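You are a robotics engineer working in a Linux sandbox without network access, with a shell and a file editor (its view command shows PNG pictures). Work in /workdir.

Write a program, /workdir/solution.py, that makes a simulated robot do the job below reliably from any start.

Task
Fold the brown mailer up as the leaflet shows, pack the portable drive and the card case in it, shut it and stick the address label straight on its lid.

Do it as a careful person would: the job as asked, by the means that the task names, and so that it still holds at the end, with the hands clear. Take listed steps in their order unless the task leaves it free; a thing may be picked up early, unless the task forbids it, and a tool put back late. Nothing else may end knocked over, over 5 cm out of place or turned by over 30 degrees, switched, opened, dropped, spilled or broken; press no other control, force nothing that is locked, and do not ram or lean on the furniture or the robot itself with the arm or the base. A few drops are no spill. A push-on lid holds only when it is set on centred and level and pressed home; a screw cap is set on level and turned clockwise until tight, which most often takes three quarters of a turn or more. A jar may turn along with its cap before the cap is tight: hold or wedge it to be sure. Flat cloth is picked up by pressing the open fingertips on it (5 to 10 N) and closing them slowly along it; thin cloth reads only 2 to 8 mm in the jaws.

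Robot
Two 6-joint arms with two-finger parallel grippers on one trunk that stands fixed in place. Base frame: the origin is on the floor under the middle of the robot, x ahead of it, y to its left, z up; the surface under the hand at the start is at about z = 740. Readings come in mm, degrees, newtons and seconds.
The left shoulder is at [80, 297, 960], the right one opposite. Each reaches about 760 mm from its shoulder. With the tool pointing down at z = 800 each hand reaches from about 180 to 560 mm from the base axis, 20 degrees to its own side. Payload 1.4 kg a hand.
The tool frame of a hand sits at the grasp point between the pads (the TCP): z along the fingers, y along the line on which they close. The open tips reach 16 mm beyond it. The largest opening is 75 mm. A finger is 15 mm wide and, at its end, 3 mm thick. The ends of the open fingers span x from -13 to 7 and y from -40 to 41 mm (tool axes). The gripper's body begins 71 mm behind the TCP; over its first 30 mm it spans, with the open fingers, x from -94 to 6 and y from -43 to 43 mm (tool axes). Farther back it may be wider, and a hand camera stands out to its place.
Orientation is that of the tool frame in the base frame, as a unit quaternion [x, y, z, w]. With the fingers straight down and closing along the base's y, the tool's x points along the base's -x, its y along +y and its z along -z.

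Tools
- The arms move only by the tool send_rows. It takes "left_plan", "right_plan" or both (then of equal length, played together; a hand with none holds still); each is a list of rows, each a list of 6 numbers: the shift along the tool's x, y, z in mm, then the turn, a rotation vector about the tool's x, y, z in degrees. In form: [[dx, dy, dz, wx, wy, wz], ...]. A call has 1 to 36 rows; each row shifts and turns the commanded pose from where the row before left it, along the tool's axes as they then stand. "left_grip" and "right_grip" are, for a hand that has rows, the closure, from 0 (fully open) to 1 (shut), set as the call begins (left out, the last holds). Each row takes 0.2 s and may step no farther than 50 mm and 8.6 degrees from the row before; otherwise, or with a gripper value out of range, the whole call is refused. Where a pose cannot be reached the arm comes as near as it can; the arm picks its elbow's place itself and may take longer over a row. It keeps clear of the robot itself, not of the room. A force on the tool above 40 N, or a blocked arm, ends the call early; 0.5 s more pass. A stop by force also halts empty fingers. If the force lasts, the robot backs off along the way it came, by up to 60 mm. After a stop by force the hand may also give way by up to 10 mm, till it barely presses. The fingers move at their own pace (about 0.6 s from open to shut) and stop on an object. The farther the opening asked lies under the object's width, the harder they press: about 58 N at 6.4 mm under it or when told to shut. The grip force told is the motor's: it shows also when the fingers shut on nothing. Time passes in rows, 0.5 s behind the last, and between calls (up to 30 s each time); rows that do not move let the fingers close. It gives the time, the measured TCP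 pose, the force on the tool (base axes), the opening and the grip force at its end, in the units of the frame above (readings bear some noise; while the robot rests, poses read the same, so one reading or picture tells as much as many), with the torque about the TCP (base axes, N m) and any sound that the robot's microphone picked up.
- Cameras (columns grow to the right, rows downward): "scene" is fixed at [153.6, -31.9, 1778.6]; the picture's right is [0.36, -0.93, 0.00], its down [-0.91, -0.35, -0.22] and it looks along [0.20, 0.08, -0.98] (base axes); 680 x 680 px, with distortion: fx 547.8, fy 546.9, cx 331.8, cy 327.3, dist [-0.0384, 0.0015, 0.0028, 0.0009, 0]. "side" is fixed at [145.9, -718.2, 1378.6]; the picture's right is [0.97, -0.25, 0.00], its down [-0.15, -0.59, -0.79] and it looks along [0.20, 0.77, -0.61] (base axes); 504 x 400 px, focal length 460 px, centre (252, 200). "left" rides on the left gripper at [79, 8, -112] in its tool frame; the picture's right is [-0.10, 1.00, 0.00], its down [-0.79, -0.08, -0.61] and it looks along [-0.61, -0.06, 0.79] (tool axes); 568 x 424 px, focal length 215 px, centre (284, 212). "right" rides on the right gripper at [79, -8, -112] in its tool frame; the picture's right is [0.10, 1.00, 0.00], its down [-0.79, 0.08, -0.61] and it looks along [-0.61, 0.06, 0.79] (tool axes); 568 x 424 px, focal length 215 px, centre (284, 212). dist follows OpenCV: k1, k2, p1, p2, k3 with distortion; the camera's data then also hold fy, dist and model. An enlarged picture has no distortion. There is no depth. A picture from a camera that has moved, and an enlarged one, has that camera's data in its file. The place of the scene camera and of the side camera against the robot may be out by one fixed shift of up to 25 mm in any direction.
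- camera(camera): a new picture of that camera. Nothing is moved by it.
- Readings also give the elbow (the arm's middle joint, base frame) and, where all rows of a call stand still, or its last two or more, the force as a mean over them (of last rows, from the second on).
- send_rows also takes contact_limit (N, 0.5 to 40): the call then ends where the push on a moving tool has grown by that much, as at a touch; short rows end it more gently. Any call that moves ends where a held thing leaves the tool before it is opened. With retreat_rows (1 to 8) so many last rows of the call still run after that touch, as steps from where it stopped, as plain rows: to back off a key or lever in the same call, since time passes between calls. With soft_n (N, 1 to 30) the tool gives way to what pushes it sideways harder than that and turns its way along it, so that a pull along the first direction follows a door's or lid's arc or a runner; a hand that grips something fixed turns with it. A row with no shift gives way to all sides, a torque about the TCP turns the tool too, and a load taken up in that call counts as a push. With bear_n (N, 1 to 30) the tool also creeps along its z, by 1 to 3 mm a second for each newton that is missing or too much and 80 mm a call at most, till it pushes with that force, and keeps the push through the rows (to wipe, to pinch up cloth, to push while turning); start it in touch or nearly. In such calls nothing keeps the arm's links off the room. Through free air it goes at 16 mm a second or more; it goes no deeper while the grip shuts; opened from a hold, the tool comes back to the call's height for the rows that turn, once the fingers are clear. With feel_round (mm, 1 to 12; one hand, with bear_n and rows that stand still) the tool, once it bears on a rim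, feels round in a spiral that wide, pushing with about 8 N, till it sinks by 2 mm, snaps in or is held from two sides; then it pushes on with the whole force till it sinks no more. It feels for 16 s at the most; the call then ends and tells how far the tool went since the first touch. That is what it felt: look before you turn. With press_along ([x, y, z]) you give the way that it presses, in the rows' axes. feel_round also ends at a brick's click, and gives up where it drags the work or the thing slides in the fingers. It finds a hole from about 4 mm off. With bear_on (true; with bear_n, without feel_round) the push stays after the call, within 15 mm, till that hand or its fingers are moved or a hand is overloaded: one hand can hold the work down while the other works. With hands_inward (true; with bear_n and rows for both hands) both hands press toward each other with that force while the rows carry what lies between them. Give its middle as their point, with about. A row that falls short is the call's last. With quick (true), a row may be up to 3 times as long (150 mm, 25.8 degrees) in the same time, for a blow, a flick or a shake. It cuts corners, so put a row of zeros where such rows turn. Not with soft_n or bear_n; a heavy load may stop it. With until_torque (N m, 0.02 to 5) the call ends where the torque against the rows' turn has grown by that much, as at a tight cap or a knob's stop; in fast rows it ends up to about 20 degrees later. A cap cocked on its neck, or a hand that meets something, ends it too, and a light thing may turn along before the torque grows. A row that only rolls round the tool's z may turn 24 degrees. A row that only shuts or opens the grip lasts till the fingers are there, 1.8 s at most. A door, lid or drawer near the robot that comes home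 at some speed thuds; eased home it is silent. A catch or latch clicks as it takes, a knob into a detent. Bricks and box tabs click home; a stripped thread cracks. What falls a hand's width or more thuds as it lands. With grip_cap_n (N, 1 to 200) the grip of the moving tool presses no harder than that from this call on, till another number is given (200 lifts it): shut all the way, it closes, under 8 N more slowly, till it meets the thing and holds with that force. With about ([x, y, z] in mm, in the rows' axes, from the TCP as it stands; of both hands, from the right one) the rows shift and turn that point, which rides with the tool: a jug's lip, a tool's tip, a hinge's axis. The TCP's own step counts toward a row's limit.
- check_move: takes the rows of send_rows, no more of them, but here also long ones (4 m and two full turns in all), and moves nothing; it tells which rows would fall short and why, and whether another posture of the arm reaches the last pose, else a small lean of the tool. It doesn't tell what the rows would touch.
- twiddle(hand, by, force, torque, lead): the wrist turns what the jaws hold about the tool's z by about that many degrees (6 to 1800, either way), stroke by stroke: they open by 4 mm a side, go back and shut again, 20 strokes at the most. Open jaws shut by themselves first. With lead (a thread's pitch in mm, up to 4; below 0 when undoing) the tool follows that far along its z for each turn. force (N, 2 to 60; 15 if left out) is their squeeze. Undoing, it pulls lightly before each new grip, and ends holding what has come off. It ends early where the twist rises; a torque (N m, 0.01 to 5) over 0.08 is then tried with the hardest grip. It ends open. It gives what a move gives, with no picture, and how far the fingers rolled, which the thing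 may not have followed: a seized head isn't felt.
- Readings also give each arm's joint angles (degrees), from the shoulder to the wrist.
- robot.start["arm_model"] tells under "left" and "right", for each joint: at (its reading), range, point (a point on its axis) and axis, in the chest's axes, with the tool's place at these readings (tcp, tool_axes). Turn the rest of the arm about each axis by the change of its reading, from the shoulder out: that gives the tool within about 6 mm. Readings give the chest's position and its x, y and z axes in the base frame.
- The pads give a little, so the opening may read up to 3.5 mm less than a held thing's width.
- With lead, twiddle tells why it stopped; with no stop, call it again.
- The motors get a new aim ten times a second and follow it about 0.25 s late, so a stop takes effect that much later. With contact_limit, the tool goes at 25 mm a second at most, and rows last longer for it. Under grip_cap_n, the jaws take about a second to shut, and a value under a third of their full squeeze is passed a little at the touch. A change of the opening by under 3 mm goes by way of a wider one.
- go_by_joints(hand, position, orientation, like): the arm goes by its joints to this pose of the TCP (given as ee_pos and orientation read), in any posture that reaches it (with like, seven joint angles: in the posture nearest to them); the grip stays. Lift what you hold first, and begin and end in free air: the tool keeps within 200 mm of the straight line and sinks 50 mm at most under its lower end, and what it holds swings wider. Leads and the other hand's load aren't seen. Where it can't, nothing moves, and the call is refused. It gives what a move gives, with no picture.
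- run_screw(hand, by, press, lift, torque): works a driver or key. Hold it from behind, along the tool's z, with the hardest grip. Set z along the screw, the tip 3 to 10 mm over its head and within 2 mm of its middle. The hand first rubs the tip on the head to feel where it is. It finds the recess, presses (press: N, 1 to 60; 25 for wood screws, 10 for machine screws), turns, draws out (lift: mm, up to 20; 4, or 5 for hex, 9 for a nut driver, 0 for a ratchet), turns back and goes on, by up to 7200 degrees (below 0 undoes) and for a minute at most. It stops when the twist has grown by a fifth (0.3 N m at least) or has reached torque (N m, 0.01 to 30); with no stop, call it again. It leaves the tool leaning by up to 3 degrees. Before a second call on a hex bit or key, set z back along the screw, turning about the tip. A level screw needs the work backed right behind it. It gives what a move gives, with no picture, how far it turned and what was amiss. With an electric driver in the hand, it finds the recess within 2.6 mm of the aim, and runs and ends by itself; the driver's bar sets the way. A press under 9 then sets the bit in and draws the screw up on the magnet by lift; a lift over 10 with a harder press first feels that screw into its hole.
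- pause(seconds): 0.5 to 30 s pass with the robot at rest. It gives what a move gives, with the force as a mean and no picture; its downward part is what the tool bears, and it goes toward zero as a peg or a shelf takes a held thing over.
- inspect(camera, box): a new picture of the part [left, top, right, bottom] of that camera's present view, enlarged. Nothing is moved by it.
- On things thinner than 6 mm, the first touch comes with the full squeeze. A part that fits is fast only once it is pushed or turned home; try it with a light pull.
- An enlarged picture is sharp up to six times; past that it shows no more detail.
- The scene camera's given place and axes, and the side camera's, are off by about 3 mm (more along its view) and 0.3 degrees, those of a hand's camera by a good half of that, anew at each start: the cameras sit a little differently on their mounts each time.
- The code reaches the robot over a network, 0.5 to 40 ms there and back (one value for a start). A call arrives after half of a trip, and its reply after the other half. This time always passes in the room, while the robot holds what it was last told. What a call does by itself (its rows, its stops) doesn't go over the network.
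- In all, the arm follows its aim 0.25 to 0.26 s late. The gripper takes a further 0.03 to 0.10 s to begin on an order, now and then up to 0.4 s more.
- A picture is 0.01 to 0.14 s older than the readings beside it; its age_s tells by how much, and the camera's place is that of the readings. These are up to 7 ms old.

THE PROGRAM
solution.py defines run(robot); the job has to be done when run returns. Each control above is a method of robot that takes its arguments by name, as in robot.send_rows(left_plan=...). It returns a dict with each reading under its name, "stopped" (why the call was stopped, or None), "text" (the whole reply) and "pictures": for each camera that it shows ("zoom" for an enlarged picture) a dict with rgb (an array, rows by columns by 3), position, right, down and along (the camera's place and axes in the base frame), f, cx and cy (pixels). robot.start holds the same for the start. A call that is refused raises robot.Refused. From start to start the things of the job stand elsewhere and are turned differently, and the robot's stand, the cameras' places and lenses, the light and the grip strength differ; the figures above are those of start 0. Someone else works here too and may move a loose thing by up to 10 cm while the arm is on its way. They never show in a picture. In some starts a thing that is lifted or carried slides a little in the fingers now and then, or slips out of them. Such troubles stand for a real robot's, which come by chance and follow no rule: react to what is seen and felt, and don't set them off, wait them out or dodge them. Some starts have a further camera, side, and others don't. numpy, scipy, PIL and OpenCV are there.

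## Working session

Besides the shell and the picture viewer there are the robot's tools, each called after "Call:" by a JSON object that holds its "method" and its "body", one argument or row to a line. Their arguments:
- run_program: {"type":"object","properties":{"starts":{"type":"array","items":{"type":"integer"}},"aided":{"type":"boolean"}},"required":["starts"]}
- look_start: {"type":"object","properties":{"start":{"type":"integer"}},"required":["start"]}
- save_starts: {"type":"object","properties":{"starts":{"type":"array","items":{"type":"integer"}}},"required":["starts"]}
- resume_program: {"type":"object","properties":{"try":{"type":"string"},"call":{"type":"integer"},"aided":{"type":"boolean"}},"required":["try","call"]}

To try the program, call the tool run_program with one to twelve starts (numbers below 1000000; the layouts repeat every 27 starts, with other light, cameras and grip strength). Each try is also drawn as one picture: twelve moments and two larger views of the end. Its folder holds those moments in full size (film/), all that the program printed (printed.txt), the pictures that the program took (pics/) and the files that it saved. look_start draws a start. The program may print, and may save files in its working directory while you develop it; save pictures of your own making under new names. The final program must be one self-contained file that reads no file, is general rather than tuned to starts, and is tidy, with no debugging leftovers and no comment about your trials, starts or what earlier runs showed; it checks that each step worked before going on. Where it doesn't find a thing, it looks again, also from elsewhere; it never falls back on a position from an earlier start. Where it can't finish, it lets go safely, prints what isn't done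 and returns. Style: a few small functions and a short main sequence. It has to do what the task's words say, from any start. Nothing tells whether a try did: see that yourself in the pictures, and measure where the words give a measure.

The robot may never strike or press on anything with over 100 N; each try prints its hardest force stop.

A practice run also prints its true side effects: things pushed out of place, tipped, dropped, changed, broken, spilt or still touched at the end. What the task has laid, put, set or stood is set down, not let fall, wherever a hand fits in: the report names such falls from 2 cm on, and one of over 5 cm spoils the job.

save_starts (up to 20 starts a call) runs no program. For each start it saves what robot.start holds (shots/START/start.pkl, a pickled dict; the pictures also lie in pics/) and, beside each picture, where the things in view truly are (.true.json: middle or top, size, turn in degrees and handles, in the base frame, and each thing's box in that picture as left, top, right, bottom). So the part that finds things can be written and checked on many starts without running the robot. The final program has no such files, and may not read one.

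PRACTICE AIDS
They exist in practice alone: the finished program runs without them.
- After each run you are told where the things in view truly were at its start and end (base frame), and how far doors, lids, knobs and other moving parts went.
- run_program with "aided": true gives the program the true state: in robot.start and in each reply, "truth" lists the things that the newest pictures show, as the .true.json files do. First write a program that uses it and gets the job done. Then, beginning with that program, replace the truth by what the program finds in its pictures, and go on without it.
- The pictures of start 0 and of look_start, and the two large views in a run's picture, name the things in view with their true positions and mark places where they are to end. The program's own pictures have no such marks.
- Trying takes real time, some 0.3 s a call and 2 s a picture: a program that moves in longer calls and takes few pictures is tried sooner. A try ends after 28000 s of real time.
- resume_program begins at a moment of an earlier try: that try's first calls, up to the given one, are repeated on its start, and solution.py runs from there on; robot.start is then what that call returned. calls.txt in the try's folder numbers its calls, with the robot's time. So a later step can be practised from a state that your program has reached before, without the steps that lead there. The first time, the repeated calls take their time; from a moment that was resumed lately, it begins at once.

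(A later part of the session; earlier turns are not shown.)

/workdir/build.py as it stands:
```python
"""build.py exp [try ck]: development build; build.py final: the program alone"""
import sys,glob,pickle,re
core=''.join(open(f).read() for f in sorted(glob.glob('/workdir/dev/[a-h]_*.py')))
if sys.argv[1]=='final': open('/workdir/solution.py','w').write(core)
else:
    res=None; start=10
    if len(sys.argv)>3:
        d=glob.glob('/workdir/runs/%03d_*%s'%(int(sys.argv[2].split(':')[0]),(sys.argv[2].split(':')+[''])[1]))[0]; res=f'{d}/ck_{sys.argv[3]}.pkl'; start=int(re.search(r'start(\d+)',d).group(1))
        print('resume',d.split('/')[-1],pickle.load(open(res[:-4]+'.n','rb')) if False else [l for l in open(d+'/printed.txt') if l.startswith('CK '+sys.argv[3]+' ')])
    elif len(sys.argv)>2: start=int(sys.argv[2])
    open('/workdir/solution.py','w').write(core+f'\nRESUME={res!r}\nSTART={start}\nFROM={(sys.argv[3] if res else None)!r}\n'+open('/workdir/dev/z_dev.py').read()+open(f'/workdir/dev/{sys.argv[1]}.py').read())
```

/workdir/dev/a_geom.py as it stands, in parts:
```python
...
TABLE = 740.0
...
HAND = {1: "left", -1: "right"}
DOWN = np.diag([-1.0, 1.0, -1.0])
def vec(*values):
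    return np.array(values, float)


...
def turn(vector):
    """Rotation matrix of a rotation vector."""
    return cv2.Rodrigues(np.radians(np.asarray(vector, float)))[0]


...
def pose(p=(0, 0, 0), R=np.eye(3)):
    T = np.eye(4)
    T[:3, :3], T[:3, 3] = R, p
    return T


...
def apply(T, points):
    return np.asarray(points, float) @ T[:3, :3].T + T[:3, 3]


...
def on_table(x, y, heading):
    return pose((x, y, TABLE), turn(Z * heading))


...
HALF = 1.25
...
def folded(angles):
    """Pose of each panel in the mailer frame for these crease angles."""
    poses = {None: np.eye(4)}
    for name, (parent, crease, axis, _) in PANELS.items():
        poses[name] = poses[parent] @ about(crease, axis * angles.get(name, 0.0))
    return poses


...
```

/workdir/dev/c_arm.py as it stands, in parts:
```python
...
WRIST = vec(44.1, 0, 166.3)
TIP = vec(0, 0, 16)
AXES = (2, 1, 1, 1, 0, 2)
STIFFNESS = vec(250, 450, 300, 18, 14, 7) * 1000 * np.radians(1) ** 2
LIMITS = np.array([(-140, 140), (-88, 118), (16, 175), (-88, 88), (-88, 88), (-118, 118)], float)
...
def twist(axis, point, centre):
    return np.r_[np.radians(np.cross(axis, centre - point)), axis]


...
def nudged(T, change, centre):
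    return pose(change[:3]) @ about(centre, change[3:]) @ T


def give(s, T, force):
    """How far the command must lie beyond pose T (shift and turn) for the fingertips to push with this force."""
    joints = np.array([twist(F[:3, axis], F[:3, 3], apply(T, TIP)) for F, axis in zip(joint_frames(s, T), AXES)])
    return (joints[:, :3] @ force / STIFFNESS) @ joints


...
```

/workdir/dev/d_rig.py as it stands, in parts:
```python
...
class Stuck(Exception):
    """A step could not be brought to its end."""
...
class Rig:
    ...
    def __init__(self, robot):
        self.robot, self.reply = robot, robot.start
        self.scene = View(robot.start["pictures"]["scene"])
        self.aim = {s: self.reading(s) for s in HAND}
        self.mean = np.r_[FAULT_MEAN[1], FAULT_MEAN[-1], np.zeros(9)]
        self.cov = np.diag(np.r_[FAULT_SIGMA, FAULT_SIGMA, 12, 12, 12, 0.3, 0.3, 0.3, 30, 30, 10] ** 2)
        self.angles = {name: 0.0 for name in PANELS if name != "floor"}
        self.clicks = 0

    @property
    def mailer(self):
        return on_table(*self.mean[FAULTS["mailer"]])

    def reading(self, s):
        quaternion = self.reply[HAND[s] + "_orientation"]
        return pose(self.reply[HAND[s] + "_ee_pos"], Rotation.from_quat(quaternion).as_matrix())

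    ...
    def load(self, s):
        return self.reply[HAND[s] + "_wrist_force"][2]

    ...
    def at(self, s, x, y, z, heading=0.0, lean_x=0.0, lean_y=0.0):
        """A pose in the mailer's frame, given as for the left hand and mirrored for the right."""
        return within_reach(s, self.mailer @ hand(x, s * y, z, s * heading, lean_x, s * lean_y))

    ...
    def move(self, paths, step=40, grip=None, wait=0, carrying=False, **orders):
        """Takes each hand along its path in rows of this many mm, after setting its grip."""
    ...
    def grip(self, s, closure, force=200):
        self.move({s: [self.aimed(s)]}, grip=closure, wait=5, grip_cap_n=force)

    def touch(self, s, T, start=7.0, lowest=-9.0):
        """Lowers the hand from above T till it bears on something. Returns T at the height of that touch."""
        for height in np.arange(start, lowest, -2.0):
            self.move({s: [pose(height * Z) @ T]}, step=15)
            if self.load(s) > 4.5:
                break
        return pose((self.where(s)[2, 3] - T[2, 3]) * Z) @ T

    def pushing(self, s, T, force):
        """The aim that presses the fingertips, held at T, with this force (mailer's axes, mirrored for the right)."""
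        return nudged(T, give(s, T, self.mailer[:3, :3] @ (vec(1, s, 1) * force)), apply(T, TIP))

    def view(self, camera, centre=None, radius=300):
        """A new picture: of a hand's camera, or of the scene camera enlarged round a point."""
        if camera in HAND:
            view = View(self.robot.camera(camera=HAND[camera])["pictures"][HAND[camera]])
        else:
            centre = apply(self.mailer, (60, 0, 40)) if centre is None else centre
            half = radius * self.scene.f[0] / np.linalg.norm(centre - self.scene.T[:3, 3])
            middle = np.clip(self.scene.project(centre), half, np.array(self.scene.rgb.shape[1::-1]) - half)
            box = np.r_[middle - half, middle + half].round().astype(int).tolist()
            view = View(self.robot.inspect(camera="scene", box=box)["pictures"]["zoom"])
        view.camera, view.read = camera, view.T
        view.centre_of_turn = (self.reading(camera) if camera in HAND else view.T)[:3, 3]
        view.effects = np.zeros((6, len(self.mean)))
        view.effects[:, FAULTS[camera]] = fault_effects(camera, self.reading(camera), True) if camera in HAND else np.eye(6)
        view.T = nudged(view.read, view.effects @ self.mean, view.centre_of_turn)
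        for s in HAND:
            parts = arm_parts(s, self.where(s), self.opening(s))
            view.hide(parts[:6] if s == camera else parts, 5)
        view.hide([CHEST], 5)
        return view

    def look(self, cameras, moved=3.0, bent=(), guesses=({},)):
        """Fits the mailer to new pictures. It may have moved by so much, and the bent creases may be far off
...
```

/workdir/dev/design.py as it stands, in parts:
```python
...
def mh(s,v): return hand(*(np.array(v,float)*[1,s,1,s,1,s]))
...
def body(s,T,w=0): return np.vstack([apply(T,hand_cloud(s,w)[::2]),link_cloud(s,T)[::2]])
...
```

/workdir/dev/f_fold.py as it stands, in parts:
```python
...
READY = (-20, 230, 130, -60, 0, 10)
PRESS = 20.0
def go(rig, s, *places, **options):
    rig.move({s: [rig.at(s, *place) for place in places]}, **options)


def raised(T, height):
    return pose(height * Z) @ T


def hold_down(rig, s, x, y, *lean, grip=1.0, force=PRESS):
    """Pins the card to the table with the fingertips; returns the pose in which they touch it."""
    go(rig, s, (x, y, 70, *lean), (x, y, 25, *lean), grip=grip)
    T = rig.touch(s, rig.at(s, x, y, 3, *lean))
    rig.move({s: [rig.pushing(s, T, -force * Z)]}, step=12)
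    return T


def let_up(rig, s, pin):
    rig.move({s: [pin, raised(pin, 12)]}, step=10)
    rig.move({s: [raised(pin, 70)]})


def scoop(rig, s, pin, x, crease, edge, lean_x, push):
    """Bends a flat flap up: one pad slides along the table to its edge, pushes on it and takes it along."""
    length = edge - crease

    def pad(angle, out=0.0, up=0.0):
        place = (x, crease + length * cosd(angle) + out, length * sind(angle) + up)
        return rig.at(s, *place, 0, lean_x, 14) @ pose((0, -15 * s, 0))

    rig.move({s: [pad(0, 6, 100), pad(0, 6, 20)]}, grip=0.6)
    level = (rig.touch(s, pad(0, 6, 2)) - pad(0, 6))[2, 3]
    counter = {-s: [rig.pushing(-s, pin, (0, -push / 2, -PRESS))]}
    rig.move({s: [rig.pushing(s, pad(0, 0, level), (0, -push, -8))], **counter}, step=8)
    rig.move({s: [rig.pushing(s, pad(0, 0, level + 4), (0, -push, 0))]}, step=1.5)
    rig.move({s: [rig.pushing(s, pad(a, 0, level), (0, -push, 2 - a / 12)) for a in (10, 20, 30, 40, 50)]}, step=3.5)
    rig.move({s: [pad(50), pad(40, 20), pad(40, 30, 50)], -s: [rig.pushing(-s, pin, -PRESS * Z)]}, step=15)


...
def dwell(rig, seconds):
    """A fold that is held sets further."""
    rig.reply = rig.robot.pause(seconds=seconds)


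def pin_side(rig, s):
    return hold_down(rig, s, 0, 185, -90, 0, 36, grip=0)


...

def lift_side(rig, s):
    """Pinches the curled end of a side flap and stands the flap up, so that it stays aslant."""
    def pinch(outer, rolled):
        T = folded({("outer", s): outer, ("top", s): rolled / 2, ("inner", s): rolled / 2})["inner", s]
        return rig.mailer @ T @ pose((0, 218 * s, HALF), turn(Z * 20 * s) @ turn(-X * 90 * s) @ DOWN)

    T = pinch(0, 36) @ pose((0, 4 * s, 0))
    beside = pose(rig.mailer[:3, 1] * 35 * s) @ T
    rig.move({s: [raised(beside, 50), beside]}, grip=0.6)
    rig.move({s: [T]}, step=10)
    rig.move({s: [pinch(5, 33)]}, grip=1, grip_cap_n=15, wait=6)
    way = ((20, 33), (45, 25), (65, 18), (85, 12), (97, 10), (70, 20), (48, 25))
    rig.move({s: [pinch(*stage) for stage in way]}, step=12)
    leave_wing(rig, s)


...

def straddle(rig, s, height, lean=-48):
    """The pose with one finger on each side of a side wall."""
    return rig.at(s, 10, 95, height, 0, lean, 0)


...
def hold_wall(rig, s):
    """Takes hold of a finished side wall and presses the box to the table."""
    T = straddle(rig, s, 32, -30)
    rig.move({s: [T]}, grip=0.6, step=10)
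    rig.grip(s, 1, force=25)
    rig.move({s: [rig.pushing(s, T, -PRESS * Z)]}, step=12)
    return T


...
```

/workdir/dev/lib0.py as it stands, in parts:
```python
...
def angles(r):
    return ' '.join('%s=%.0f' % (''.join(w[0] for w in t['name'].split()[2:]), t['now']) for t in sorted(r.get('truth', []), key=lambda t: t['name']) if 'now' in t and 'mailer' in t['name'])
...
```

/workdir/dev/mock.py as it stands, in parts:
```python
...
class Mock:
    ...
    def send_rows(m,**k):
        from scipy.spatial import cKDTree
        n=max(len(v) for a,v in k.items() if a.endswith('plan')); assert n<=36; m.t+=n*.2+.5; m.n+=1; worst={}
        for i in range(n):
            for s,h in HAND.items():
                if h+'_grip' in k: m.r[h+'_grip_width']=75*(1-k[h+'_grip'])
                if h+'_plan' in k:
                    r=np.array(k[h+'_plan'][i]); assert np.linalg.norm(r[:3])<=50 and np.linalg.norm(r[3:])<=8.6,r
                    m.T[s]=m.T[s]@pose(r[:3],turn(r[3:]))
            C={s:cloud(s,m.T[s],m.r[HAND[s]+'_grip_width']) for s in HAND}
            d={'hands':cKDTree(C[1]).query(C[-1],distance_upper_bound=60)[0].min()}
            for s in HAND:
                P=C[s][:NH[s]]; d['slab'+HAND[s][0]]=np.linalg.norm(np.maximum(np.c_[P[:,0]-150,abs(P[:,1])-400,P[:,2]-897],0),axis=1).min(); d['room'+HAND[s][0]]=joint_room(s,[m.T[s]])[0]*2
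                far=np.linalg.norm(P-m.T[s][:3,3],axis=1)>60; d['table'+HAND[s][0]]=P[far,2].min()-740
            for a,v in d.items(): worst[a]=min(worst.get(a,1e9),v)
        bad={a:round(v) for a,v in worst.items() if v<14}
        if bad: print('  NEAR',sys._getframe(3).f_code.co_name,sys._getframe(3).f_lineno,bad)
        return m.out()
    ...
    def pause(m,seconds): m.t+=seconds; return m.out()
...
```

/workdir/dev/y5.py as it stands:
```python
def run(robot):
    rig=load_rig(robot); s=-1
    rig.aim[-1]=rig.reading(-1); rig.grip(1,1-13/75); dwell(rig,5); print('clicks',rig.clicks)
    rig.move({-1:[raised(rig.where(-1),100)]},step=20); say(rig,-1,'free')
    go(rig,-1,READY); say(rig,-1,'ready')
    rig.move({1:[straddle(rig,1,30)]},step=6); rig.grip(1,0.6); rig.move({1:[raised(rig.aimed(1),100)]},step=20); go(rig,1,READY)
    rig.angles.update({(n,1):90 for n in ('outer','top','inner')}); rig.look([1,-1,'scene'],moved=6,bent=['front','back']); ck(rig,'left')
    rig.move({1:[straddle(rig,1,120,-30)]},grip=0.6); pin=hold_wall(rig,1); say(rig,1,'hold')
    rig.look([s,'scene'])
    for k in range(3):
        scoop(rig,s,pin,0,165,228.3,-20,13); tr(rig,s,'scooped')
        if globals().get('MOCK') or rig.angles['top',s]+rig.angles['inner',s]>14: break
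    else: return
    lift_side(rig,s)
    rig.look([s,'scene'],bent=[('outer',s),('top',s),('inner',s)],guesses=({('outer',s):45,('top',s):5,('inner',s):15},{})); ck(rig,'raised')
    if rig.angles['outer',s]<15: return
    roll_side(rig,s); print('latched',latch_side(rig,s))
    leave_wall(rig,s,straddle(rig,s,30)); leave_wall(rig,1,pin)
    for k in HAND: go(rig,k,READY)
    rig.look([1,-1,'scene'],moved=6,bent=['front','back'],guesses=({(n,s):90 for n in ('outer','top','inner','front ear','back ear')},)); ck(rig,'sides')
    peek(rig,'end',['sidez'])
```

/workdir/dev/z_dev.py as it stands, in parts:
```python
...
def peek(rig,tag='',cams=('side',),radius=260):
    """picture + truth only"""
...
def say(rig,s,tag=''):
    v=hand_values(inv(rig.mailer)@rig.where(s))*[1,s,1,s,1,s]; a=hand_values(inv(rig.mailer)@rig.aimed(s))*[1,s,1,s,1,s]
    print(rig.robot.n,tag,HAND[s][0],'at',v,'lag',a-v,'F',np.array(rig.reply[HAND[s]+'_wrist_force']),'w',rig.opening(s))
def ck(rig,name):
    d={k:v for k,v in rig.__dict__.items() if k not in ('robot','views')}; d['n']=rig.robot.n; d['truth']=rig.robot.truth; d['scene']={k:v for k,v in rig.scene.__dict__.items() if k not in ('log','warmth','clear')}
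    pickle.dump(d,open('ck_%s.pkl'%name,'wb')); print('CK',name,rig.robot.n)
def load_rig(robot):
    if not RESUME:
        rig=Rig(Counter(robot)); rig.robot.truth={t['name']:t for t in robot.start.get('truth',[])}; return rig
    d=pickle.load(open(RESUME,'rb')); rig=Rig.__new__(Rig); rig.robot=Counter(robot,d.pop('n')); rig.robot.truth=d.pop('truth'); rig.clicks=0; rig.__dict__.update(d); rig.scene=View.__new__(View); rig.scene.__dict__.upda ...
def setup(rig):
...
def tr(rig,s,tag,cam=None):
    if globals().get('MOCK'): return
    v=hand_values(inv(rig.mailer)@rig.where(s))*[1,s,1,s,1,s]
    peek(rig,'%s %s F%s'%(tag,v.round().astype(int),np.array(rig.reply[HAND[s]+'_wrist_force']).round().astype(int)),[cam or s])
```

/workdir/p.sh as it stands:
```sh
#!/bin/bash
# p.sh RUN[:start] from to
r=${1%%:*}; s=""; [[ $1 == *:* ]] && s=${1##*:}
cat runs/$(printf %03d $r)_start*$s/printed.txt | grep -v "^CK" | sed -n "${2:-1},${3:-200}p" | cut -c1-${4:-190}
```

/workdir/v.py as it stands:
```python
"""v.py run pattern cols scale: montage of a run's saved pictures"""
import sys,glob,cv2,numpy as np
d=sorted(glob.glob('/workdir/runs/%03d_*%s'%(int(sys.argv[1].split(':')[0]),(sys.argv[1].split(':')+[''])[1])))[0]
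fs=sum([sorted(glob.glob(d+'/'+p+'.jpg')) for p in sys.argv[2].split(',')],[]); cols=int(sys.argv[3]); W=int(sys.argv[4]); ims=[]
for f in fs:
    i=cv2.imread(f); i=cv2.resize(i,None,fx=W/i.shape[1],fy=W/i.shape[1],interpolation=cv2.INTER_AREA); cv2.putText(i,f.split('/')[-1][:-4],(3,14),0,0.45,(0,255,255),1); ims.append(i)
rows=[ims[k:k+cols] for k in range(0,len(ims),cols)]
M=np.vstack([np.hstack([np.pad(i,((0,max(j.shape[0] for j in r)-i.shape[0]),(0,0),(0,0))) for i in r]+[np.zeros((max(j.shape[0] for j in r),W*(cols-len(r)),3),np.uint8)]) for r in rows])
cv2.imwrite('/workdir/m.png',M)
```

```bash
cd /workdir; python3 - <<'E'
p='dev/mock.py'; s=open(p).read()
s=s.replace("print('  NEAR',sys._getframe(3).f_code.co_name,sys._getframe(3).f_lineno,bad)","print('  NEAR',[(f.name,f.lineno) for f in traceback.extract_stack() if f.filename=='solution.py' and f.name not in ('call','play','move','go')][-2:],bad)")
open(p,'w').write(s)
E
python3 dev/mock.py; grep -n "def run" solution.py
```

```text
clicks 0
CK left 226
  NEAR [('run', 859), ('lift_side', 704)] {'hands': 5}
CK raised 242
latched False
CK sides 279
mock ok: 121 s, 56 calls
846:def run(robot):
```

```bash
cd /workdir; cat > t.py <<'E'
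exec(open('dev/design.py').read())
s=-1
for x0,y0 in ((410,-58),(400,0),(400,60),(390,-100)):
  B=on_table(x0,y0,0)
  def pinch(outer, rolled,sw=20):
    T = folded({("outer", s): outer, ("top", s): rolled / 2, ("inner", s): rolled / 2})["inner", s]
    return B @ T @ pose((0, 218 * s, HALF), turn(Z * sw * s) @ turn(-X * 90 * s) @ DOWN)
  out=[]
  for lx,u in ((-20,10),(-30,10),(-45,10),(-48,-10)):
    H=body(1,B@mh(1,(u,95,32,0,lx,0)),10); tree=cKDTree(H)
    out.append([round(tree.query(body(s,pinch(*a),10))[0].min()) for a in ((85,12),(97,10),(92,5))])
  print(x0,y0,out)
E
python3 t.py
```

```text
410 -58 [[33, 5, 24], [37, 4, 29], [41, 10, 34], [60, 26, 54]]
400 0 [[21, 6, 13], [43, 5, 35], [47, 12, 40], [59, 26, 53]]
400 60 [[22, 2, 16], [39, 5, 33], [53, 9, 46], [63, 22, 56]]
390 -100 [[37, 5, 28], [32, 3, 24], [39, 13, 33], [57, 29, 50]]
```

```bash
cd /workdir; python3 - <<'E'
p='dev/f_fold.py'; s=open(p).read()
s=s.replace("def straddle(rig, s, height, lean=-48):","def straddle(rig, s, height, x=10):").replace("rig.at(s, 10, 95, height, 0, lean, 0)","rig.at(s, x, 95, height, 0, -48, 0)").replace("straddle(rig, s, 32, -30)","straddle(rig, s, 34, -5)").replace("(85, 12), (97, 10), (70, 20)","(85, 12), (95, 8), (70, 20)")
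open(p,'w').write(s)
E
sed -i 's/straddle(rig,1,120,-30)/straddle(rig,1,120,-5)/' dev/y5.py; python3 build.py y5 61 pressed; python3 dev/mock.py
```

```text
resume 061_start10 ['CK pressed 218\n']
clicks 0
CK left 226
CK raised 242
latched False
CK sides 279
mock ok: 122 s, 56 calls
```

Call:
{"method": "resume_program", "body": {
  "try": "061_start10",
  "call": 218,
  "aided": true
}}

```text
start 10: the program crashed; ended at 536 s after 91 calls; force stops 1, the hardest at 45 N; side effects: rp box right inner is still touched; rp box left side is still touched; rp box left inner is still touched; rp box front is still touched; rp box right front ear is still touched; rp box right side is still touched; picture: runs/063_start10/film.png
truly, at the start (base frame, mm): brown mailer middle [397.0, -44.0, 741.0], turned -90.0 degrees; portable drive middle [362.0, 283.0, 749.0], turned -15.0 degrees; brown mailer inside top [401.0, -44.0, 743.0], turned -90.0 degrees; card case middle [584.0, 210.0, 748.0], turned 147.0 degrees; address label middle [527.0, -394.0, 815.0], turned -88.0 degrees; brown mailer right front ear middle [304.0, -166.0, 741.0], turned to -0.0 degrees (shut 90.0, open 0.0); brown mailer front wall middle [304.0, -44.0, 741.0], turned to 0.0 degrees (shut 90.0, open 0.0); brown mailer right outer wall middle [396.0, -174.0, 741.0], turned to 0.0 degrees (shut 90.0, open 0.0); brown mailer right wall top middle [396.0, -209.0, 741.0], turned to 0.0 degrees (shut 90.0, open 0.0); brown mailer right inner wall middle [395.0, -243.0, 741.0], turned to 0.0 degrees (shut 90.0, open 0.0); brown mailer right back ear middle [488.0, -167.0, 741.0], turned to 0.0 degrees (shut 90.0, open 0.0); brown mailer back wall middle [490.0, -45.0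, 741.0], turned to -0.0 degrees (shut 90.0, open 0.0); brown mailer left front ear middle [306.0, 79.0, 741.0], turned to -0.0 degrees (shut 90.0, open 0.0); brown mailer left outer wall middle [397.0, 86.0, 741.0], turned to 0.0 degrees (shut 90.0, open 0.0); brown mailer left wall top middle [397.0, 121.0, 741.0], turned to 0.0 degrees (shut 90.0, open 0.0); brown mailer right lid wing middle [581.0, -156.0, 741.0], turned to 0.0 degrees (shut 90.0, open 0.0)
truly, at the end (base frame, mm): brown mailer middle [427.0, -57.0, 744.0], turned -93.0 degrees; portable drive middle [362.0, 283.0, 749.0], turned -15.0 degrees; brown mailer inside top [431.0, -57.0, 745.0], turned -93.0 degrees; card case middle [584.0, 210.0, 748.0], turned 147.0 degrees; address label middle [527.0, -394.0, 815.0], turned -88.0 degrees; brown mailer right outer wall middle [421.0, -155.0, 775.0], turned to 90.1 degrees (shut 90.0, open 0.0); brown mailer left front ear middle [394.0, 40.0, 776.0], turned to 89.6 degrees (shut 90.0, open 0.0); brown mailer left inner wall middle [431.0, 34.0, 777.0], turned to 97.1 degrees (shut 90.0, open 0.0); brown mailer left outer wall middle [431.0, 41.0, 776.0], turned to 89.6 degrees (shut 90.0, open 0.0); brown mailer right inner wall middle [421.0, -149.0, 777.0], turned to 110.5 degrees (shut 90.0, open 0.0); brown mailer right front ear middle [384.0, -150.0, 775.0], turned to 89.7 degrees (shut 90.0, open 0.0); brown mailer left wall top middle [430.0, 38.0, 807.0], turned to 83.3 degrees (shut 90.0, open 0.0); brown mailer right wall top middle [420.0, -152.0, 807.0], turned to 69.5 degrees (shut 90.0, open 0.0); brown mailer right back ear middle [458.0, -154.0, 777.0], turned to 89.7 degrees (shut 90.0, open 0.0); brown mailer left back ear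 middle [468.0, 36.0, 778.0], turned to 89.5 degrees (shut 90.0, open 0.0); brown mailer front wall middle [361.0, -54.0, 773.0], turned to 83.6 degrees (shut 90.0, open 0.0)
truly, parts that move: brown mailer right front ear turns from 90 (shut) to 0 (open) degrees: -0 at the start, -0 to 90.8 on the way, 89.7 at the end; brown mailer front wall turns from 90 (shut) to 0 (open) degrees: 0 at the start, 0 to 84.2 on the way, 83.6 at the end; brown mailer right outer wall turns from 90 (shut) to 0 (open) degrees: 0 at the start, -0.1 to 90.4 on the way, 90.1 at the end; brown mailer right wall top turns from 90 (shut) to 0 (open) degrees: 0 at the start, -2.3 to 88.9 on the way, 69.5 at the end; brown mailer right inner wall turns from 90 (shut) to 0 (open) degrees: 0 at the start, 0 to 110.5 on the way, 110.5 at the end; brown mailer right back ear turns from 90 (shut) to 0 (open) degrees: 0 at the start, 0 to 90.9 on the way, 89.7 at the end; brown mailer back wall turns from 90 (shut) to 0 (open) degrees: -0 at the start, -0 to 84.2 on the way, 84.2 at the end; brown mailer left front ear turns from 90 (shut) to 0 (open) degrees: -0 at the start, -0 to 90 on the way, 89.6 at the end
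(76, 44, 10, 5) [  8  92  39  -1 -44  11] F[0 1 4]  box 414 -59 -5 err -2 1 0 iR=56
281 (78, 37, 0, 3) [  8  91  35   0 -44   1] F[-1  0  3]  box 414 -59 -5 err -2 1 0 iR=61
283 closed [  7  93  35   0 -44   1] F[-2 -2  8]  box 414 -59 -5 err -2 0 0 beR=91 oR=90 tR=77 iR=91
  TXT 284 stopped in row 4 (right hand): the held thing left the tool; the commanded pose is now the measured one
286 24 [  8  95  23   0 -48   0] F[-1 -1  0]  box 414 -59 -5 err -6 0 -2 tR=70 iR=107
288 21 [ 10  95  20   0 -48   0] F[-2  0  2]  box 414 -59 -5 err -6 0 -2 
290 18 [  9  95  19   0 -48   0] F[-1 -1  2]  box 414 -59 -5 err -6 0 -2 
292 15 [  9  95  17   0 -48   0] F[0 1 2]  box 414 -59 -5 err -6 0 -2 
294 12 [  5  94  14  -1 -47   1] F[2 2 1]  box 414 -59 -5 err -6 0 -2 
296 9 [  1  95   9  -1 -45   1] F[2 1 5]  box 414 -59 -5 err -5 0 -1 
298 6 [  0  94   7  -2 -45   1] F[ 2  1 13]  box 414 -59 -5 err -5 0 -1 
300 3 [ -1  95   5  -2 -44   1] F[-1 -1 20]  box 414 -59 -5 err -5 0 -1 
302 0 [ -3  97   3  -2 -44   1] F[-2 -2 27]  box 414 -59 -5 err -5 0 -1 
  TXT 303 stopped in row 4 (right hand): the held thing left the tool; the commanded pose is now the measured one
305 -3 [ -3  98  -2  -3 -43   0] F[ 0 -4 38]  box 414 -59 -5 err -8 -1 -2 iR=109
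308 w15 [ -3  97  -2  -3 -44   1] F[ 0 -1 38]  box 414 -59 -5 err -8 -1 -2 iR=106
  TXT 309 stops so far: 1, the hardest at 45 N
  TXT 309 stopped in row 1 (right hand): the force on the tool passed its limit at 45 N (the readings are from after the stop); the commanded pose is now the measured one
Traceback (most recent call last):
  File "solution.py", line 862, in run
    roll_side(rig,s); print('latched',latch_side(rig,s))
                                      ~~~~~~~~~~^^^^^^^
  File "solution.py", line 741, in latch_side
    rig.grip(s, 1 - opening / 75)
    ~~~~~~~~^^^^^^^^^^^^^^^^^^^^^
  File "solution.py", line 501, in grip
    self.move({s: [self.aimed(s)]}, grip=closure, wait=5, grip_cap_n=force)
    ~~~~~~~~~^^^^^^^^^^^^^^^^^^^^^^^^^^^^^^^^^^^^^^^^^^^^^^^^^^^^^^^^^^^^^^
  File "solution.py", line 498, in move
    raise Stuck(stop)
<run_path>.Stuck: stopped in row 1 (right hand): the force on the tool passed its limit at 45 N (the readings are from after the stop); the commanded pose is now the measured one
```

```bash
cd /workdir; ./p.sh 63 1 22 | sed -E 's/box [-0-9 ]+err/err/' | cut -c1-150; python3 v.py 63 'r286*,r296*,r308*' 3 520
```

```text
  TXT 219 heard: click, click
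clicks 2
221 free r at [ -3.9  47.   98.6  -0.8 -27.6  25.1] lag [ 4.5 -1.9  5.   0.1 -1.3  0.7] F [-0.1  0.  -1.1] w 0.0
222 ready r at [-22.2 230.7 127.5 -60.    1.3   9.5] lag [ 2.1 -0.6  2.2  0.  -1.3  0.5] F [-2.6  0.7  0.2] w 0.0
229 look q0.85 err -2 -0 0 front=86/? back=84/? lid=8/? feL=90 beL=90/? oL=90 tL=90/84 iL=90/96 feR=70 beR=80
233 hold l at [-12.   96.6  23.3  -1.3 -46.2   0.2] lag [-29.8  13.5 -24.9  -3.2   8.1  -1.4] F [-7.1  4.1 26.6] w 9.1
235 look q0.88 err -2 -1 0 front=84 back=84 lid=7 feL=90 beL=90 oL=90 tL=90/84 iL=90/97 feR=71/? beR=80/?
247 scooped [ -3 231  91   0 -18  13] F[-1  0 -1]  err -3 -0 0 front=84 tL=84 iL=97 iR=13
259 scooped [ -3 230  91   0 -19  13] F[-1  0 -2]  err -3 -0 0 iR=20
267 look q0.83 err -2 0 0 front=84 back=84 lid=7/? feL=90 beL=90 oL=90 tL=84 iL=97 feR=71/? beR=80/? oR=34/? tR=7 iR=20
271 (77, 85, 30, 4) [ 13  91  78  -1 -44  30] F[0 0 3]  err -2 1 0 feR=89 beR=89 oR=86 tR=22 iR=48
273 (78, 76, 30, 6) [ 13  95  66   0 -45  29] F[-1  0  6]  err -2 1 0 oR=90 tR=33 iR=52
275 (77, 66, 27, 7) [ 12  95  57   0 -45  26] F[2 0 6]  err -2 1 0 tR=62
277 (76, 55, 20, 7) [  9  95  46  -1 -44  19] F[1 1 4]  err -2 1 0 tR=89 iR=50
279 (76, 44, 10, 5) [  8  92  39  -1 -44  11] F[0 1 4]  err -2 1 0 iR=56
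281 (78, 37, 0, 3) [  8  91  35   0 -44   1] F[-1  0  3]  err -2 1 0 iR=61
283 closed [  7  93  35   0 -44   1] F[-2 -2  8]  err -2 0 0 beR=91 oR=90 tR=77 iR=91
  TXT 284 stopped in row 4 (right hand): the held thing left the tool; the commanded pose is now the measured one
286 24 [  8  95  23   0 -48   0] F[-1 -1  0]  err -6 0 -2 tR=70 iR=107
288 21 [ 10  95  20   0 -48   0] F[-2  0  2]  err -6 0 -2 
290 18 [  9  95  19   0 -48   0] F[-1 -1  2]  err -6 0 -2 
292 15 [  9  95  17   0 -48   0] F[0 1 2]  err -6 0 -2 
```

View /workdir/m.png

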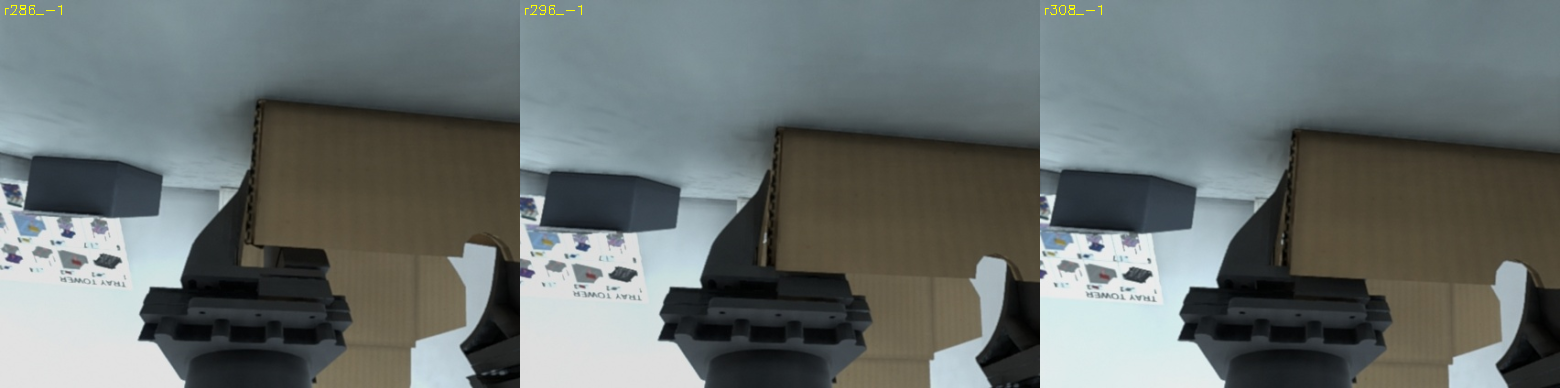

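```bash
cd /workdir; python3 - <<'E'
p='dev/c_arm.py'; s=open(p).read()
s=s.replace("TIP = vec(0, 0, 16)\n","TIP = vec(0, 0, 16)\nBAR = vec(6, 0, -57)\n")
s=s.replace('''def give(s, T, force):
    """How far the command must lie beyond pose T (shift and turn) for the fingertips to push with this force."""
    joints = np.array([twist(F[:3, axis], F[:3, 3], apply(T, TIP)) for''','''def give(s, T, force, point):
    """How far the command must lie beyond pose T (shift and turn) to push with this force at this point."""
    joints = np.array([twist(F[:3, axis], F[:3, 3], point) for''')
open(p,'w').write(s)
p='dev/d_rig.py'; s=open(p).read()
a=s.index('    def pushing('); b=s.index('    def view(')
s=s[:a]+'''    def pushing(self, s, T, force, part=TIP):
        """The aim at which this part of the hand, held at T, presses with this force (mailer's axes, mirrored)."""
        point = apply(T, part)
        return nudged(T, give(s, T, self.mailer[:3, :3] @ (vec(1, s, 1) * force), point), point)

    def bearing(self, s, force, inward=0.0):
        """The aim at which a hand that rests on the mailer presses it down."""
        T, part = self.rests[s]
        return self.pushing(s, T, (0, -inward, -force), part)

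    def settle(self, s):
        """After a stop the command is not known; in free air it is where the hand is."""
        if s in self.unsure:
            self.aim[s] = self.reading(s)
            self.unsure.discard(s)

'''+s[b:]
s=s.replace("        self.clicks = 0\n","        self.clicks, self.rests, self.unsure = 0, {}, set()\n")
s=s.replace("            self.aim = {s: self.reading(s) for s in HAND}\n            return","            self.aim, self.unsure = {s: self.reading(s) for s in HAND}, set(HAND)\n            return")
open(p,'w').write(s)
p='dev/z_dev.py'; s=open(p).read(); s=s.replace("rig.clicks=0;","rig.clicks=0; rig.rests={}; rig.unsure=set();"); open(p,'w').write(s)
p='dev/f_fold.py'; s=open(p).read()
s=s.replace('''    """Pins the card to the table with the fingertips; returns the pose in which they touch it."""''','''    """Pins the card to the table with the fingertips."""''')
s=s.replace('''    T = rig.touch(s, rig.at(s, x, y, 3, *lean))
    rig.move({s: [rig.pushing(s, T, -force * Z)]}, step=12)
    return T


def let_up(rig, s, pin):
    rig.move({s: [pin, raised(pin, 12)]}, step=10)
    rig.move({s: [raised(pin, 70)]})
''','''    rig.rests[s] = rig.touch(s, rig.at(s, x, y, 3, *lean)), TIP
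    rig.move({s: [rig.bearing(s, force)]}, step=12)


def let_up(rig, s, height=80):
    T, _ = rig.rests.pop(s)
    rig.move({s: [T, raised(T, 12)]}, step=10)
    rig.move({s: [raised(T, height)]})
    rig.settle(s)
''')
s=s.replace("def scoop(rig, s, pin, x,","def scoop(rig, s, x,").replace("{-s: [rig.pushing(-s, pin, (0, -push / 2, -PRESS))]}","{-s: [rig.bearing(-s, PRESS, push / 2)]}").replace("-s: [rig.pushing(-s, pin, -PRESS * Z)]}","-s: [rig.bearing(-s, PRESS)]}")
s=s.replace("    return hold_down(rig, s, 0, 185","    hold_down(rig, s, 0, 185")
s=s[:s.index('def lift_side')]+'''SWEEP = ((208, 22, -15, 50), (200, 45, -18, 50), (184, 72, -25, 45), (153, 98, -35, 38), (116, 111, -44, 30))
ROLL = ((84, 108, 30, 0), (77, 96, 30, 0), (77, 85, 30, 4), (78, 76, 30, 6), (77, 66, 27, 7), (76, 56, 20, 6),
        (76, 44, 10, 4), (78, 32, 0, 2))


def sweep_side(rig, s):
    """The shut fingers slide under the curled end of a side flap and swing it upright."""
    go(rig, s, (10, 245, 70, 0, -15, 50), (10, 245, 25, 0, -15, 50), grip=1, grip_cap_n=200)
    level = apply(rig.touch(s, rig.at(s, 10, 245, 4, 0, -15, 50)), TIP)[2] - TABLE
    go(rig, s, (10, 245, level + 3, 0, -15, 50), (10, 213, level + 3, 0, -15, 50), step=8); tr(rig,s,'under')
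    for i, (y, z, back, out) in enumerate(SWEEP):
        go(rig, s, (10 + 5 * i, y, z, 0, back, out), step=12); tr(rig,s,str(y))


def roll_side(rig, s):
    """One finger rolls the flap over and down into the box, pressing near the creases so that both bend."""
    def finger(y, z, lean, force):
        return rig.pushing(s, rig.at(s, 30, y, z, 0, -46, lean) @ pose((0, 16 * s, 0)), (0, force / 8, -force))

    rig.move({s: [finger(*stage) for stage in ROLL[:2]]}, step=10, grip=1 - 32 / 75)
    for stage in ROLL[2:]:
        rig.move({s: [finger(*stage)]}, step=4); tr(rig,s,str(stage))
        if rig.load(s) > 22:
            raise Stuck("an inner wall jams on the ears")


def latch_side(rig, s):
    """The jaws close round the double wall, and the bar between them presses its tabs into the floor."""
    clicks = rig.clicks
    rig.rests[s] = rig.at(s, 30, 95, 20, 0, -48, 0), BAR
    rig.move({s: [raised(rig.rests[s][0], 7)]}, step=4)
    rig.grip(s, 1 - 12 / 75); tr(rig,s,'closed')
    for force in range(0, 45, 6):
        rig.move({s: [rig.bearing(s, force)]}, step=4); tr(rig,s,'F%d'%force)
        if rig.clicks >= clicks + 2 or rig.load(s) > 25:
            break
    for opening in (15, 11, 15, 11):
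        if rig.clicks < clicks + 2:
            rig.grip(s, 1 - opening / 75)
            dwell(rig, 4); tr(rig,s,'w%d'%opening)
    dwell(rig, 5)
    rig.move({s: [rig.bearing(s, PRESS)]}, step=4)
    return rig.clicks > clicks


def leave_wall(rig, s):
    rig.move({s: [rig.bearing(s, 0)]}, step=10)
    rig.grip(s, 0.6)
    let_up(rig, s, 110)
'''
s=s.replace('''    rig.reply = rig.robot.pause(seconds=seconds)''','''    rig.reply = rig.robot.pause(seconds=seconds)
    rig.clicks += rig.reply["text"].count("click")''')
open(p,'w').write(s)
E
cat > dev/y5.py <<'E'
def side(rig,s):
    rig.look([s,'scene'])
    for k in range(3):
        scoop(rig,s,0,165,228.3,-20,13); tr(rig,s,'scooped')
        if globals().get('MOCK') or rig.angles['top',s]+rig.angles['inner',s]>12: break
    else: raise Stuck('no scoop')
    ck(rig,'scooped%d'%s); sweep_side(rig,s); roll_side(rig,s); print('latched',latch_side(rig,s)); tr(rig,s,'end'); say(rig,s); ck(rig,'latched%d'%s)
def run(robot):
    rig=load_rig(robot); s=1
    go(rig,s,READY); go(rig,-s,(-30,150,130,0,-25,25))
    hold_down(rig,-s,0,45,0,-28,25)
    side(rig,s); let_up(rig,-s,110); go(rig,-s,READY); side(rig,-s)
    leave_wall(rig,-s); leave_wall(rig,s)
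    for k in HAND: go(rig,k,READY)
    rig.look([1,-1,'scene'],moved=6,bent=['front','back'],guesses=({(n,k):90 for n in ('outer','top','inner','front ear','back ear') for k in HAND},)); ck(rig,'sides')
    peek(rig,'end',['sidez'])
E
python3 build.py y5 58 ears; python3 dev/mock.py
```

```text
resume 058_start10 ['CK ears 149\n']
CK scooped1 160
latched False
CK latched1 195
CK scooped-1 204
latched False
CK latched-1 239
CK sides 249
mock ok: 183 s, 90 calls
```

Call:
{"method": "resume_program", "body": {
  "try": "058_start10",
  "call": 149,
  "aided": true
}}

```text
start 10: the program ran to its end; ended at 567 s after 190 calls; force stops 0; side effects: none; picture: runs/064_start10/film.png
truly, at the start (base frame, mm): brown mailer middle [397.0, -44.0, 741.0], turned -90.0 degrees; portable drive middle [362.0, 283.0, 749.0], turned -15.0 degrees; brown mailer inside top [401.0, -44.0, 743.0], turned -90.0 degrees; card case middle [584.0, 210.0, 748.0], turned 147.0 degrees; address label middle [527.0, -394.0, 815.0], turned -88.0 degrees; brown mailer right front ear middle [304.0, -166.0, 741.0], turned to -0.0 degrees (shut 90.0, open 0.0); brown mailer front wall middle [304.0, -44.0, 741.0], turned to 0.0 degrees (shut 90.0, open 0.0); brown mailer right outer wall middle [396.0, -174.0, 741.0], turned to 0.0 degrees (shut 90.0, open 0.0); brown mailer right wall top middle [396.0, -209.0, 741.0], turned to 0.0 degrees (shut 90.0, open 0.0); brown mailer right inner wall middle [395.0, -243.0, 741.0], turned to 0.0 degrees (shut 90.0, open 0.0); brown mailer right back ear middle [488.0, -167.0, 741.0], turned to 0.0 degrees (shut 90.0, open 0.0); brown mailer back wall middle [490.0, -45.0, 741.0], turned to -0.0 degrees (shut 90.0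, open 0.0); brown mailer left front ear middle [306.0, 79.0, 741.0], turned to -0.0 degrees (shut 90.0, open 0.0); brown mailer left outer wall middle [397.0, 86.0, 741.0], turned to 0.0 degrees (shut 90.0, open 0.0); brown mailer left wall top middle [397.0, 121.0, 741.0], turned to 0.0 degrees (shut 90.0, open 0.0); brown mailer right lid wing middle [581.0, -156.0, 741.0], turned to 0.0 degrees (shut 90.0, open 0.0)
truly, at the end (base frame, mm): brown mailer middle [345.0, 149.0, 796.0], turned -136.0 degrees; portable drive middle [362.0, 283.0, 749.0], turned -15.0 degrees; brown mailer inside top [348.0, 145.0, 796.0], turned -136.0 degrees; card case middle [584.0, 210.0, 748.0], turned 147.0 degrees; address label middle [527.0, -394.0, 815.0], turned -88.0 degrees; brown mailer left wall top middle [409.0, 188.0, 888.0], turned to 46.0 degrees (shut 90.0, open 0.0); brown mailer left inner wall middle [393.0, 179.0, 863.0], turned to 89.2 degrees (shut 90.0, open 0.0); brown mailer left outer wall middle [411.0, 202.0, 857.0], turned to 87.2 degrees (shut 90.0, open 0.0); brown mailer left front ear middle [381.0, 222.0, 865.0], turned to 89.2 degrees (shut 90.0, open 0.0); brown mailer left lid wing middle [476.0, 119.0, 923.0], turned to -1.6 degrees (shut 90.0, open 0.0); brown mailer back wall middle [392.0, 93.0, 809.0], turned to 80.2 degrees (shut 90.0, open 0.0); brown mailer front wall middle [296.0, 177.0, 839.0], turned to 85.4 degrees (shut 90.0, open 0.0); brown mailer lid middle [400.0, 47.0, 887.0], turned to -1.8 degrees (shut 90.0, open 0.0); brown mailer tuck flap middle [408.0, 2.0, 962.0], turned to 0.1 degrees (shut 90.0, open 0.0); brown mailer right back ear middle [304.0, 44.0, 786.0], turned to 79.2 degrees (shut 90.0, open 0.0);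 brown mailer right front ear middle [241.0, 91.0, 800.0], turned to 63.2 degrees (shut 90.0, open 0.0)
truly, parts that move: brown mailer right front ear turns from 90 (shut) to 0 (open) degrees: -0 at the start, -0 to 79.9 on the way, 63.2 at the end; brown mailer front wall turns from 90 (shut) to 0 (open) degrees: 0 at the start, 0 to 85.4 on the way, 85.4 at the end; brown mailer right outer wall turns from 90 (shut) to 0 (open) degrees: 0 at the start, -0.1 to 20.6 on the way, 3.7 at the end; brown mailer right wall top turns from 90 (shut) to 0 (open) degrees: 0 at the start, -0.4 to 31.7 on the way, 12.5 at the end; brown mailer right inner wall turns from 90 (shut) to 0 (open) degrees: 0 at the start, 0 to 40.1 on the way, 15.6 at the end; brown mailer right back ear turns from 90 (shut) to 0 (open) degrees: 0 at the start, 0 to 84.3 on the way, 79.2 at the end; brown mailer back wall turns from 90 (shut) to 0 (open) degrees: -0 at the start, -0 to 83.8 on the way, 80.2 at the end; brown mailer left front ear turns from 90 (shut) to 0 (open) degrees: -0 at the start, -0 to 100.4 on the way, 89.2 at the end
   0 -16  50] F[ 1 -2 -1]  box 414 -58 -4 err 0 -1 1 oR=4 tR=4 iR=22
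272 200 [ 14 200  41   0 -18  49] F[ 1 -1 -2]  box 414 -58 -4 err 0 -1 1 oR=12 tR=6 iR=25
274 184 [ 19 185  67   0 -25  44] F[ 1 -2 -2]  box 414 -58 -4 err 0 -1 -0 TILT1 oR=20 tR=10 iR=30
276 153 [ 25 157  93   0 -35  37] F[ 1 -2 -2]  box 414 -58 -4 err -1 -2 -0 TILT1 tR=32 iR=40
278 116 [ 30 115 108   0 -44  30] F[1 1 0]  box 414 -58 -4 err -1 -2 -0 feR=65 oR=4
281 (77, 85, 30, 4) [ 26  96  65   0 -44  28] F[0 0 1]  box 414 -58 -4 err -1 -2 -0 tR=12
283 (78, 76, 30, 6) [ 22 100  50   0 -43  27] F[-2  1  1]  box 414 -58 -4 err -1 -2 -0 iR=16
285 (77, 66, 27, 7) [ 19 100  40   0 -42  24] F[ 0  0 -2]  box 414 -58 -4 err -1 -2 -0 
287 (76, 56, 20, 6) [ 19  99  35  -1 -42  18] F[-1  0  0]  box 414 -58 -4 err -1 -2 -0 
289 (76, 44, 10, 4) [ 22  97  32  -1 -44   9] F[-2  0 -1]  box 414 -58 -4 err -1 -2 -0 
291 (78, 32, 0, 2) [ 26  94  27  -1 -45   0] F[-2 -1  1]  box 414 -58 -4 err -1 -2 -0 
294 closed [ 30  93  25   0 -48   0] F[-1  0  0]  box 414 -58 -4 err -1 -2 -0 beR=84
296 F0 [ 31  94  19   0 -48   0] F[0 0 0]  box 414 -58 -4 err -1 -2 -0 
298 F6 [ 30  97  16   0 -48   0] F[1 0 4]  box 414 -58 -4 err -1 -2 -0 feR=63 beR=82
300 F12 [ 27 101  14  -1 -47  -1] F[ 2 -2  4]  box 414 -58 -4 err 0 -2 -0 feR=57
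302 F18 [ 24 107   9  -2 -47  -2] F[ 2 -3  6]  box 414 -58 -4 err 0 -2 -0 feR=50 beR=71
304 F24 [ 20 109   5  -2 -46  -3] F[ 2 -2  9]  box 414 -58 -4 err 0 -2 1 feR=42 oR=2
306 F30 [ 20 108   3  -2 -46  -3] F[ 2 -2 14]  box 414 -58 -4 err 0 -2 1 
308 F36 [ 19 108   2  -2 -46  -3] F[ 2 -2 16]  box 414 -58 -4 err 0 -2 1 
310 F42 [ 21 108   0  -1 -46  -3] F[ 2 -2 20]  box 414 -58 -4 err 0 -2 1 feR=44 beR=75
313 w15 [ 21 109   0  -1 -46  -4] F[ 0 -2 21]  box 414 -58 -4 err 0 -2 1 
316 w11 [ 21 108   0  -2 -46  -3] F[ 3 -3 21]  box 414 -58 -4 err 1 -2 1 feR=47
319 w15 [ 22 109   0  -1 -46  -3] F[ 0 -2 21]  box 414 -58 -4 err 1 -2 1 
322 w11 [ 23 107   0  -2 -46  -3] F[ 0 -1 21]  box 414 -58 -4 err 1 -2 1 feR=48
latched False
325 end [ 19 105   5  -2 -45  -2] F[ 3 -2  4]  box 414 -58 -4 err 1 -2 1 feR=42
325  r at [ 19.2 105.1   5.   -1.5 -45.2  -2.3] lag [-15.9   2.1  -9.   -0.9   4.    0.7] F [ 2.7 -2.3  3.6] w 10.8
CK latched-1 325
338 look q0.01 box 414 -58 -4 err 69 -207 42 TILT24 front=85 back=83/81 lid=7/-2 feL=89 beL=89 oL=90/86 tL=70/44 iL=108/85 feR=42/? beR=74/79 tR=12/? iR=16/?
CK sides 338
339 end  box 414 -58 -4 err 69 -207 42 TILT23 front=85 back=80 lid=-2 oL=87 tL=46 iL=89 beR=79
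```

```bash
cd /workdir; ./p.sh 64 1 48 | sed -E 's/box [-0-9 ]+err/err/' | cut -c1-130; python3 v.py 64 'r27[2468]*,r33*' 4 390
```

```text
162 look q0.83 err -1 -0 1 front=82 back=80 lid=7 feL=83 beL=82/? feR=80/74 beR=80
174 scooped [ -3 229  92   0 -20  14] F[ 0 -1 -1]  err -1 2 1 iL=15 feR=74
184 under [  7 214   2   0 -15  50] F[0 5 2]  err -1 2 1 
186 208 [  7 210  18   0 -15  49] F[ 2  3 -1]  err -1 2 1 oL=3 tL=4 iL=21
188 200 [ 10 201  41   0 -17  49] F[ 2  1 -1]  err -2 2 1 oL=10 tL=7 iL=27
190 184 [ 15 186  68   0 -25  45] F[ 3  0 -3]  err -2 2 1 oL=22 tL=9 iL=30
192 153 [ 21 156  93   0 -34  37] F[ 2  2 -1]  err -2 2 1 oL=42 iL=31
194 116 [ 27 118 107   0 -44  29] F[ 2  0 -1]  err -2 2 1 feL=85 beL=84 oL=67 tL=8 iL=28
197 (77, 85, 30, 4) [ 35  92  79   0 -47  30] F[2 1 4]  err -2 2 1 feL=91 beL=91 oL=90 tL=17 iL=40
199 (78, 76, 30, 6) [ 35  95  68   0 -47  29] F[0 2 7]  err -2 2 1 feL=99 beL=96 tL=35
201 (77, 66, 27, 7) [ 35  93  60   0 -47  27] F[-1  2  7]  err -2 2 1 feL=97 tL=67
203 (76, 56, 20, 6) [ 35  89  57   0 -48  21] F[-1  2  8]  err -2 2 1 feL=100 iL=48
205 (76, 44, 10, 4) [ 34  87  46   1 -48  11] F[0 0 4]  err -2 2 1 feL=90 beL=92 oL=89 tL=64 iL=72
207 (78, 32, 0, 2) [ 32  87  35   1 -47   2] F[1 0 2]  err -2 2 1 beL=89 tL=62 iL=87
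  TXT 209 stopped in row 6 (left hand): the held thing left the tool; the commanded pose is now the measured one
  TXT 210 stopped in row 2 (left hand): the held thing left the tool; the commanded pose is now the measured one
212 closed [ 34  94  31   0 -49   0] F[0 0 2]  err -4 2 -0 back=82 oL=90 tL=56 iL=118 feR=67
214 F0 [ 34  93  25   0 -50   0] F[ 0 -1  2]  err -4 2 -0 
216 F6 [ 32  93  20   0 -49   1] F[ 2 -2  4]  err -4 2 -0 
218 F12 [ 31  93  19   0 -48   1] F[ 0 -1  9]  err -4 2 -0 tL=60 iL=116
220 F18 [ 30  93  17   0 -48   1] F[ 0 -1 12]  err -4 2 -0 tL=63 iL=114
222 F24 [ 29  94  15   0 -48   1] F[-1  0 19]  err -4 2 -0 tL=66 iL=110
224 F30 [ 26  96  12   0 -47   0] F[-1  2 27]  err -4 2 -0 tL=70 iL=107
227 w15 [ 27  96  11  -1 -47   0] F[-2  1 26]  err -4 2 -0 tL=72 iL=101
  TXT 228 stopped in row 6 (left hand): the held thing left the tool; the commanded pose is now the measured one
231 w11 [ 27  97   8  -1 -47   0] F[ 2 -1 26]  err -5 -0 1 tL=70 iL=108
234 w15 [ 27  96   8  -1 -47   0] F[ 0 -2 28]  err -5 -0 1 
237 w11 [ 26  97   7  -1 -47   0] F[ 0  1 30]  err -5 -0 1 
latched False
240 end [ 30  95  14  -1 -48   0] F[ 3  1 19]  err -5 -0 1 
240  l at [ 29.7  95.3  14.2  -0.7 -47.6   0.1] lag [-25.6  13.8 -20.7  -2.    6.2  -1.9] F [ 3.   1.1 18.7] w 11.0
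245 look q0.85 err -2 -1 -0 front=83 back=83 lid=7 feL=90 beL=90 oL=90 tL=70 iL=109 feR=68/? beR=80/?
257 scooped [ -1 228  92   0 -20  14] F[ 0  0 -1]  err 0 -1 1 iR=15
268 under [ 11 214   1   0 -15  50] F[ 1 -4 -1]  err 0 -1 1 iR=17
270 208 [ 11 208  19   0 -16  50] F[ 1 -2 -1]  err 0 -1 1 oR=4 tR=4 iR=22
272 200 [ 14 200  41   0 -18  49] F[ 1 -1 -2]  err 0 -1 1 oR=12 tR=6 iR=25
274 184 [ 19 185  67   0 -25  44] F[ 1 -2 -2]  err 0 -1 -0 TILT1 oR=20 tR=10 iR=30
276 153 [ 25 157  93   0 -35  37] F[ 1 -2 -2]  err -1 -2 -0 TILT1 tR=32 iR=40
278 116 [ 30 115 108   0 -44  30] F[1 1 0]  err -1 -2 -0 feR=65 oR=4
281 (77, 85, 30, 4) [ 26  96  65   0 -44  28] F[0 0 1]  err -1 -2 -0 tR=12
283 (78, 76, 30, 6) [ 22 100  50   0 -43  27] F[-2  1  1]  err -1 -2 -0 iR=16
285 (77, 66, 27, 7) [ 19 100  40   0 -42  24] F[ 0  0 -2]  err -1 -2 -0 
287 (76, 56, 20, 6) [ 19  99  35  -1 -42  18] F[-1  0  0]  err -1 -2 -0 
289 (76, 44, 10, 4) [ 22  97  32  -1 -44   9] F[-2  0 -1]  err -1 -2 -0 
291 (78, 32, 0, 2) [ 26  94  27  -1 -45   0] F[-2 -1  1]  err -1 -2 -0 
294 closed [ 30  93  25   0 -48   0] F[-1  0  0]  err -1 -2 -0 beR=84
296 F0 [ 31  94  19   0 -48   0] F[0 0 0]  err -1 -2 -0 
298 F6 [ 30  97  16   0 -48   0] F[1 0 4]  err -1 -2 -0 feR=63 beR=82
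```

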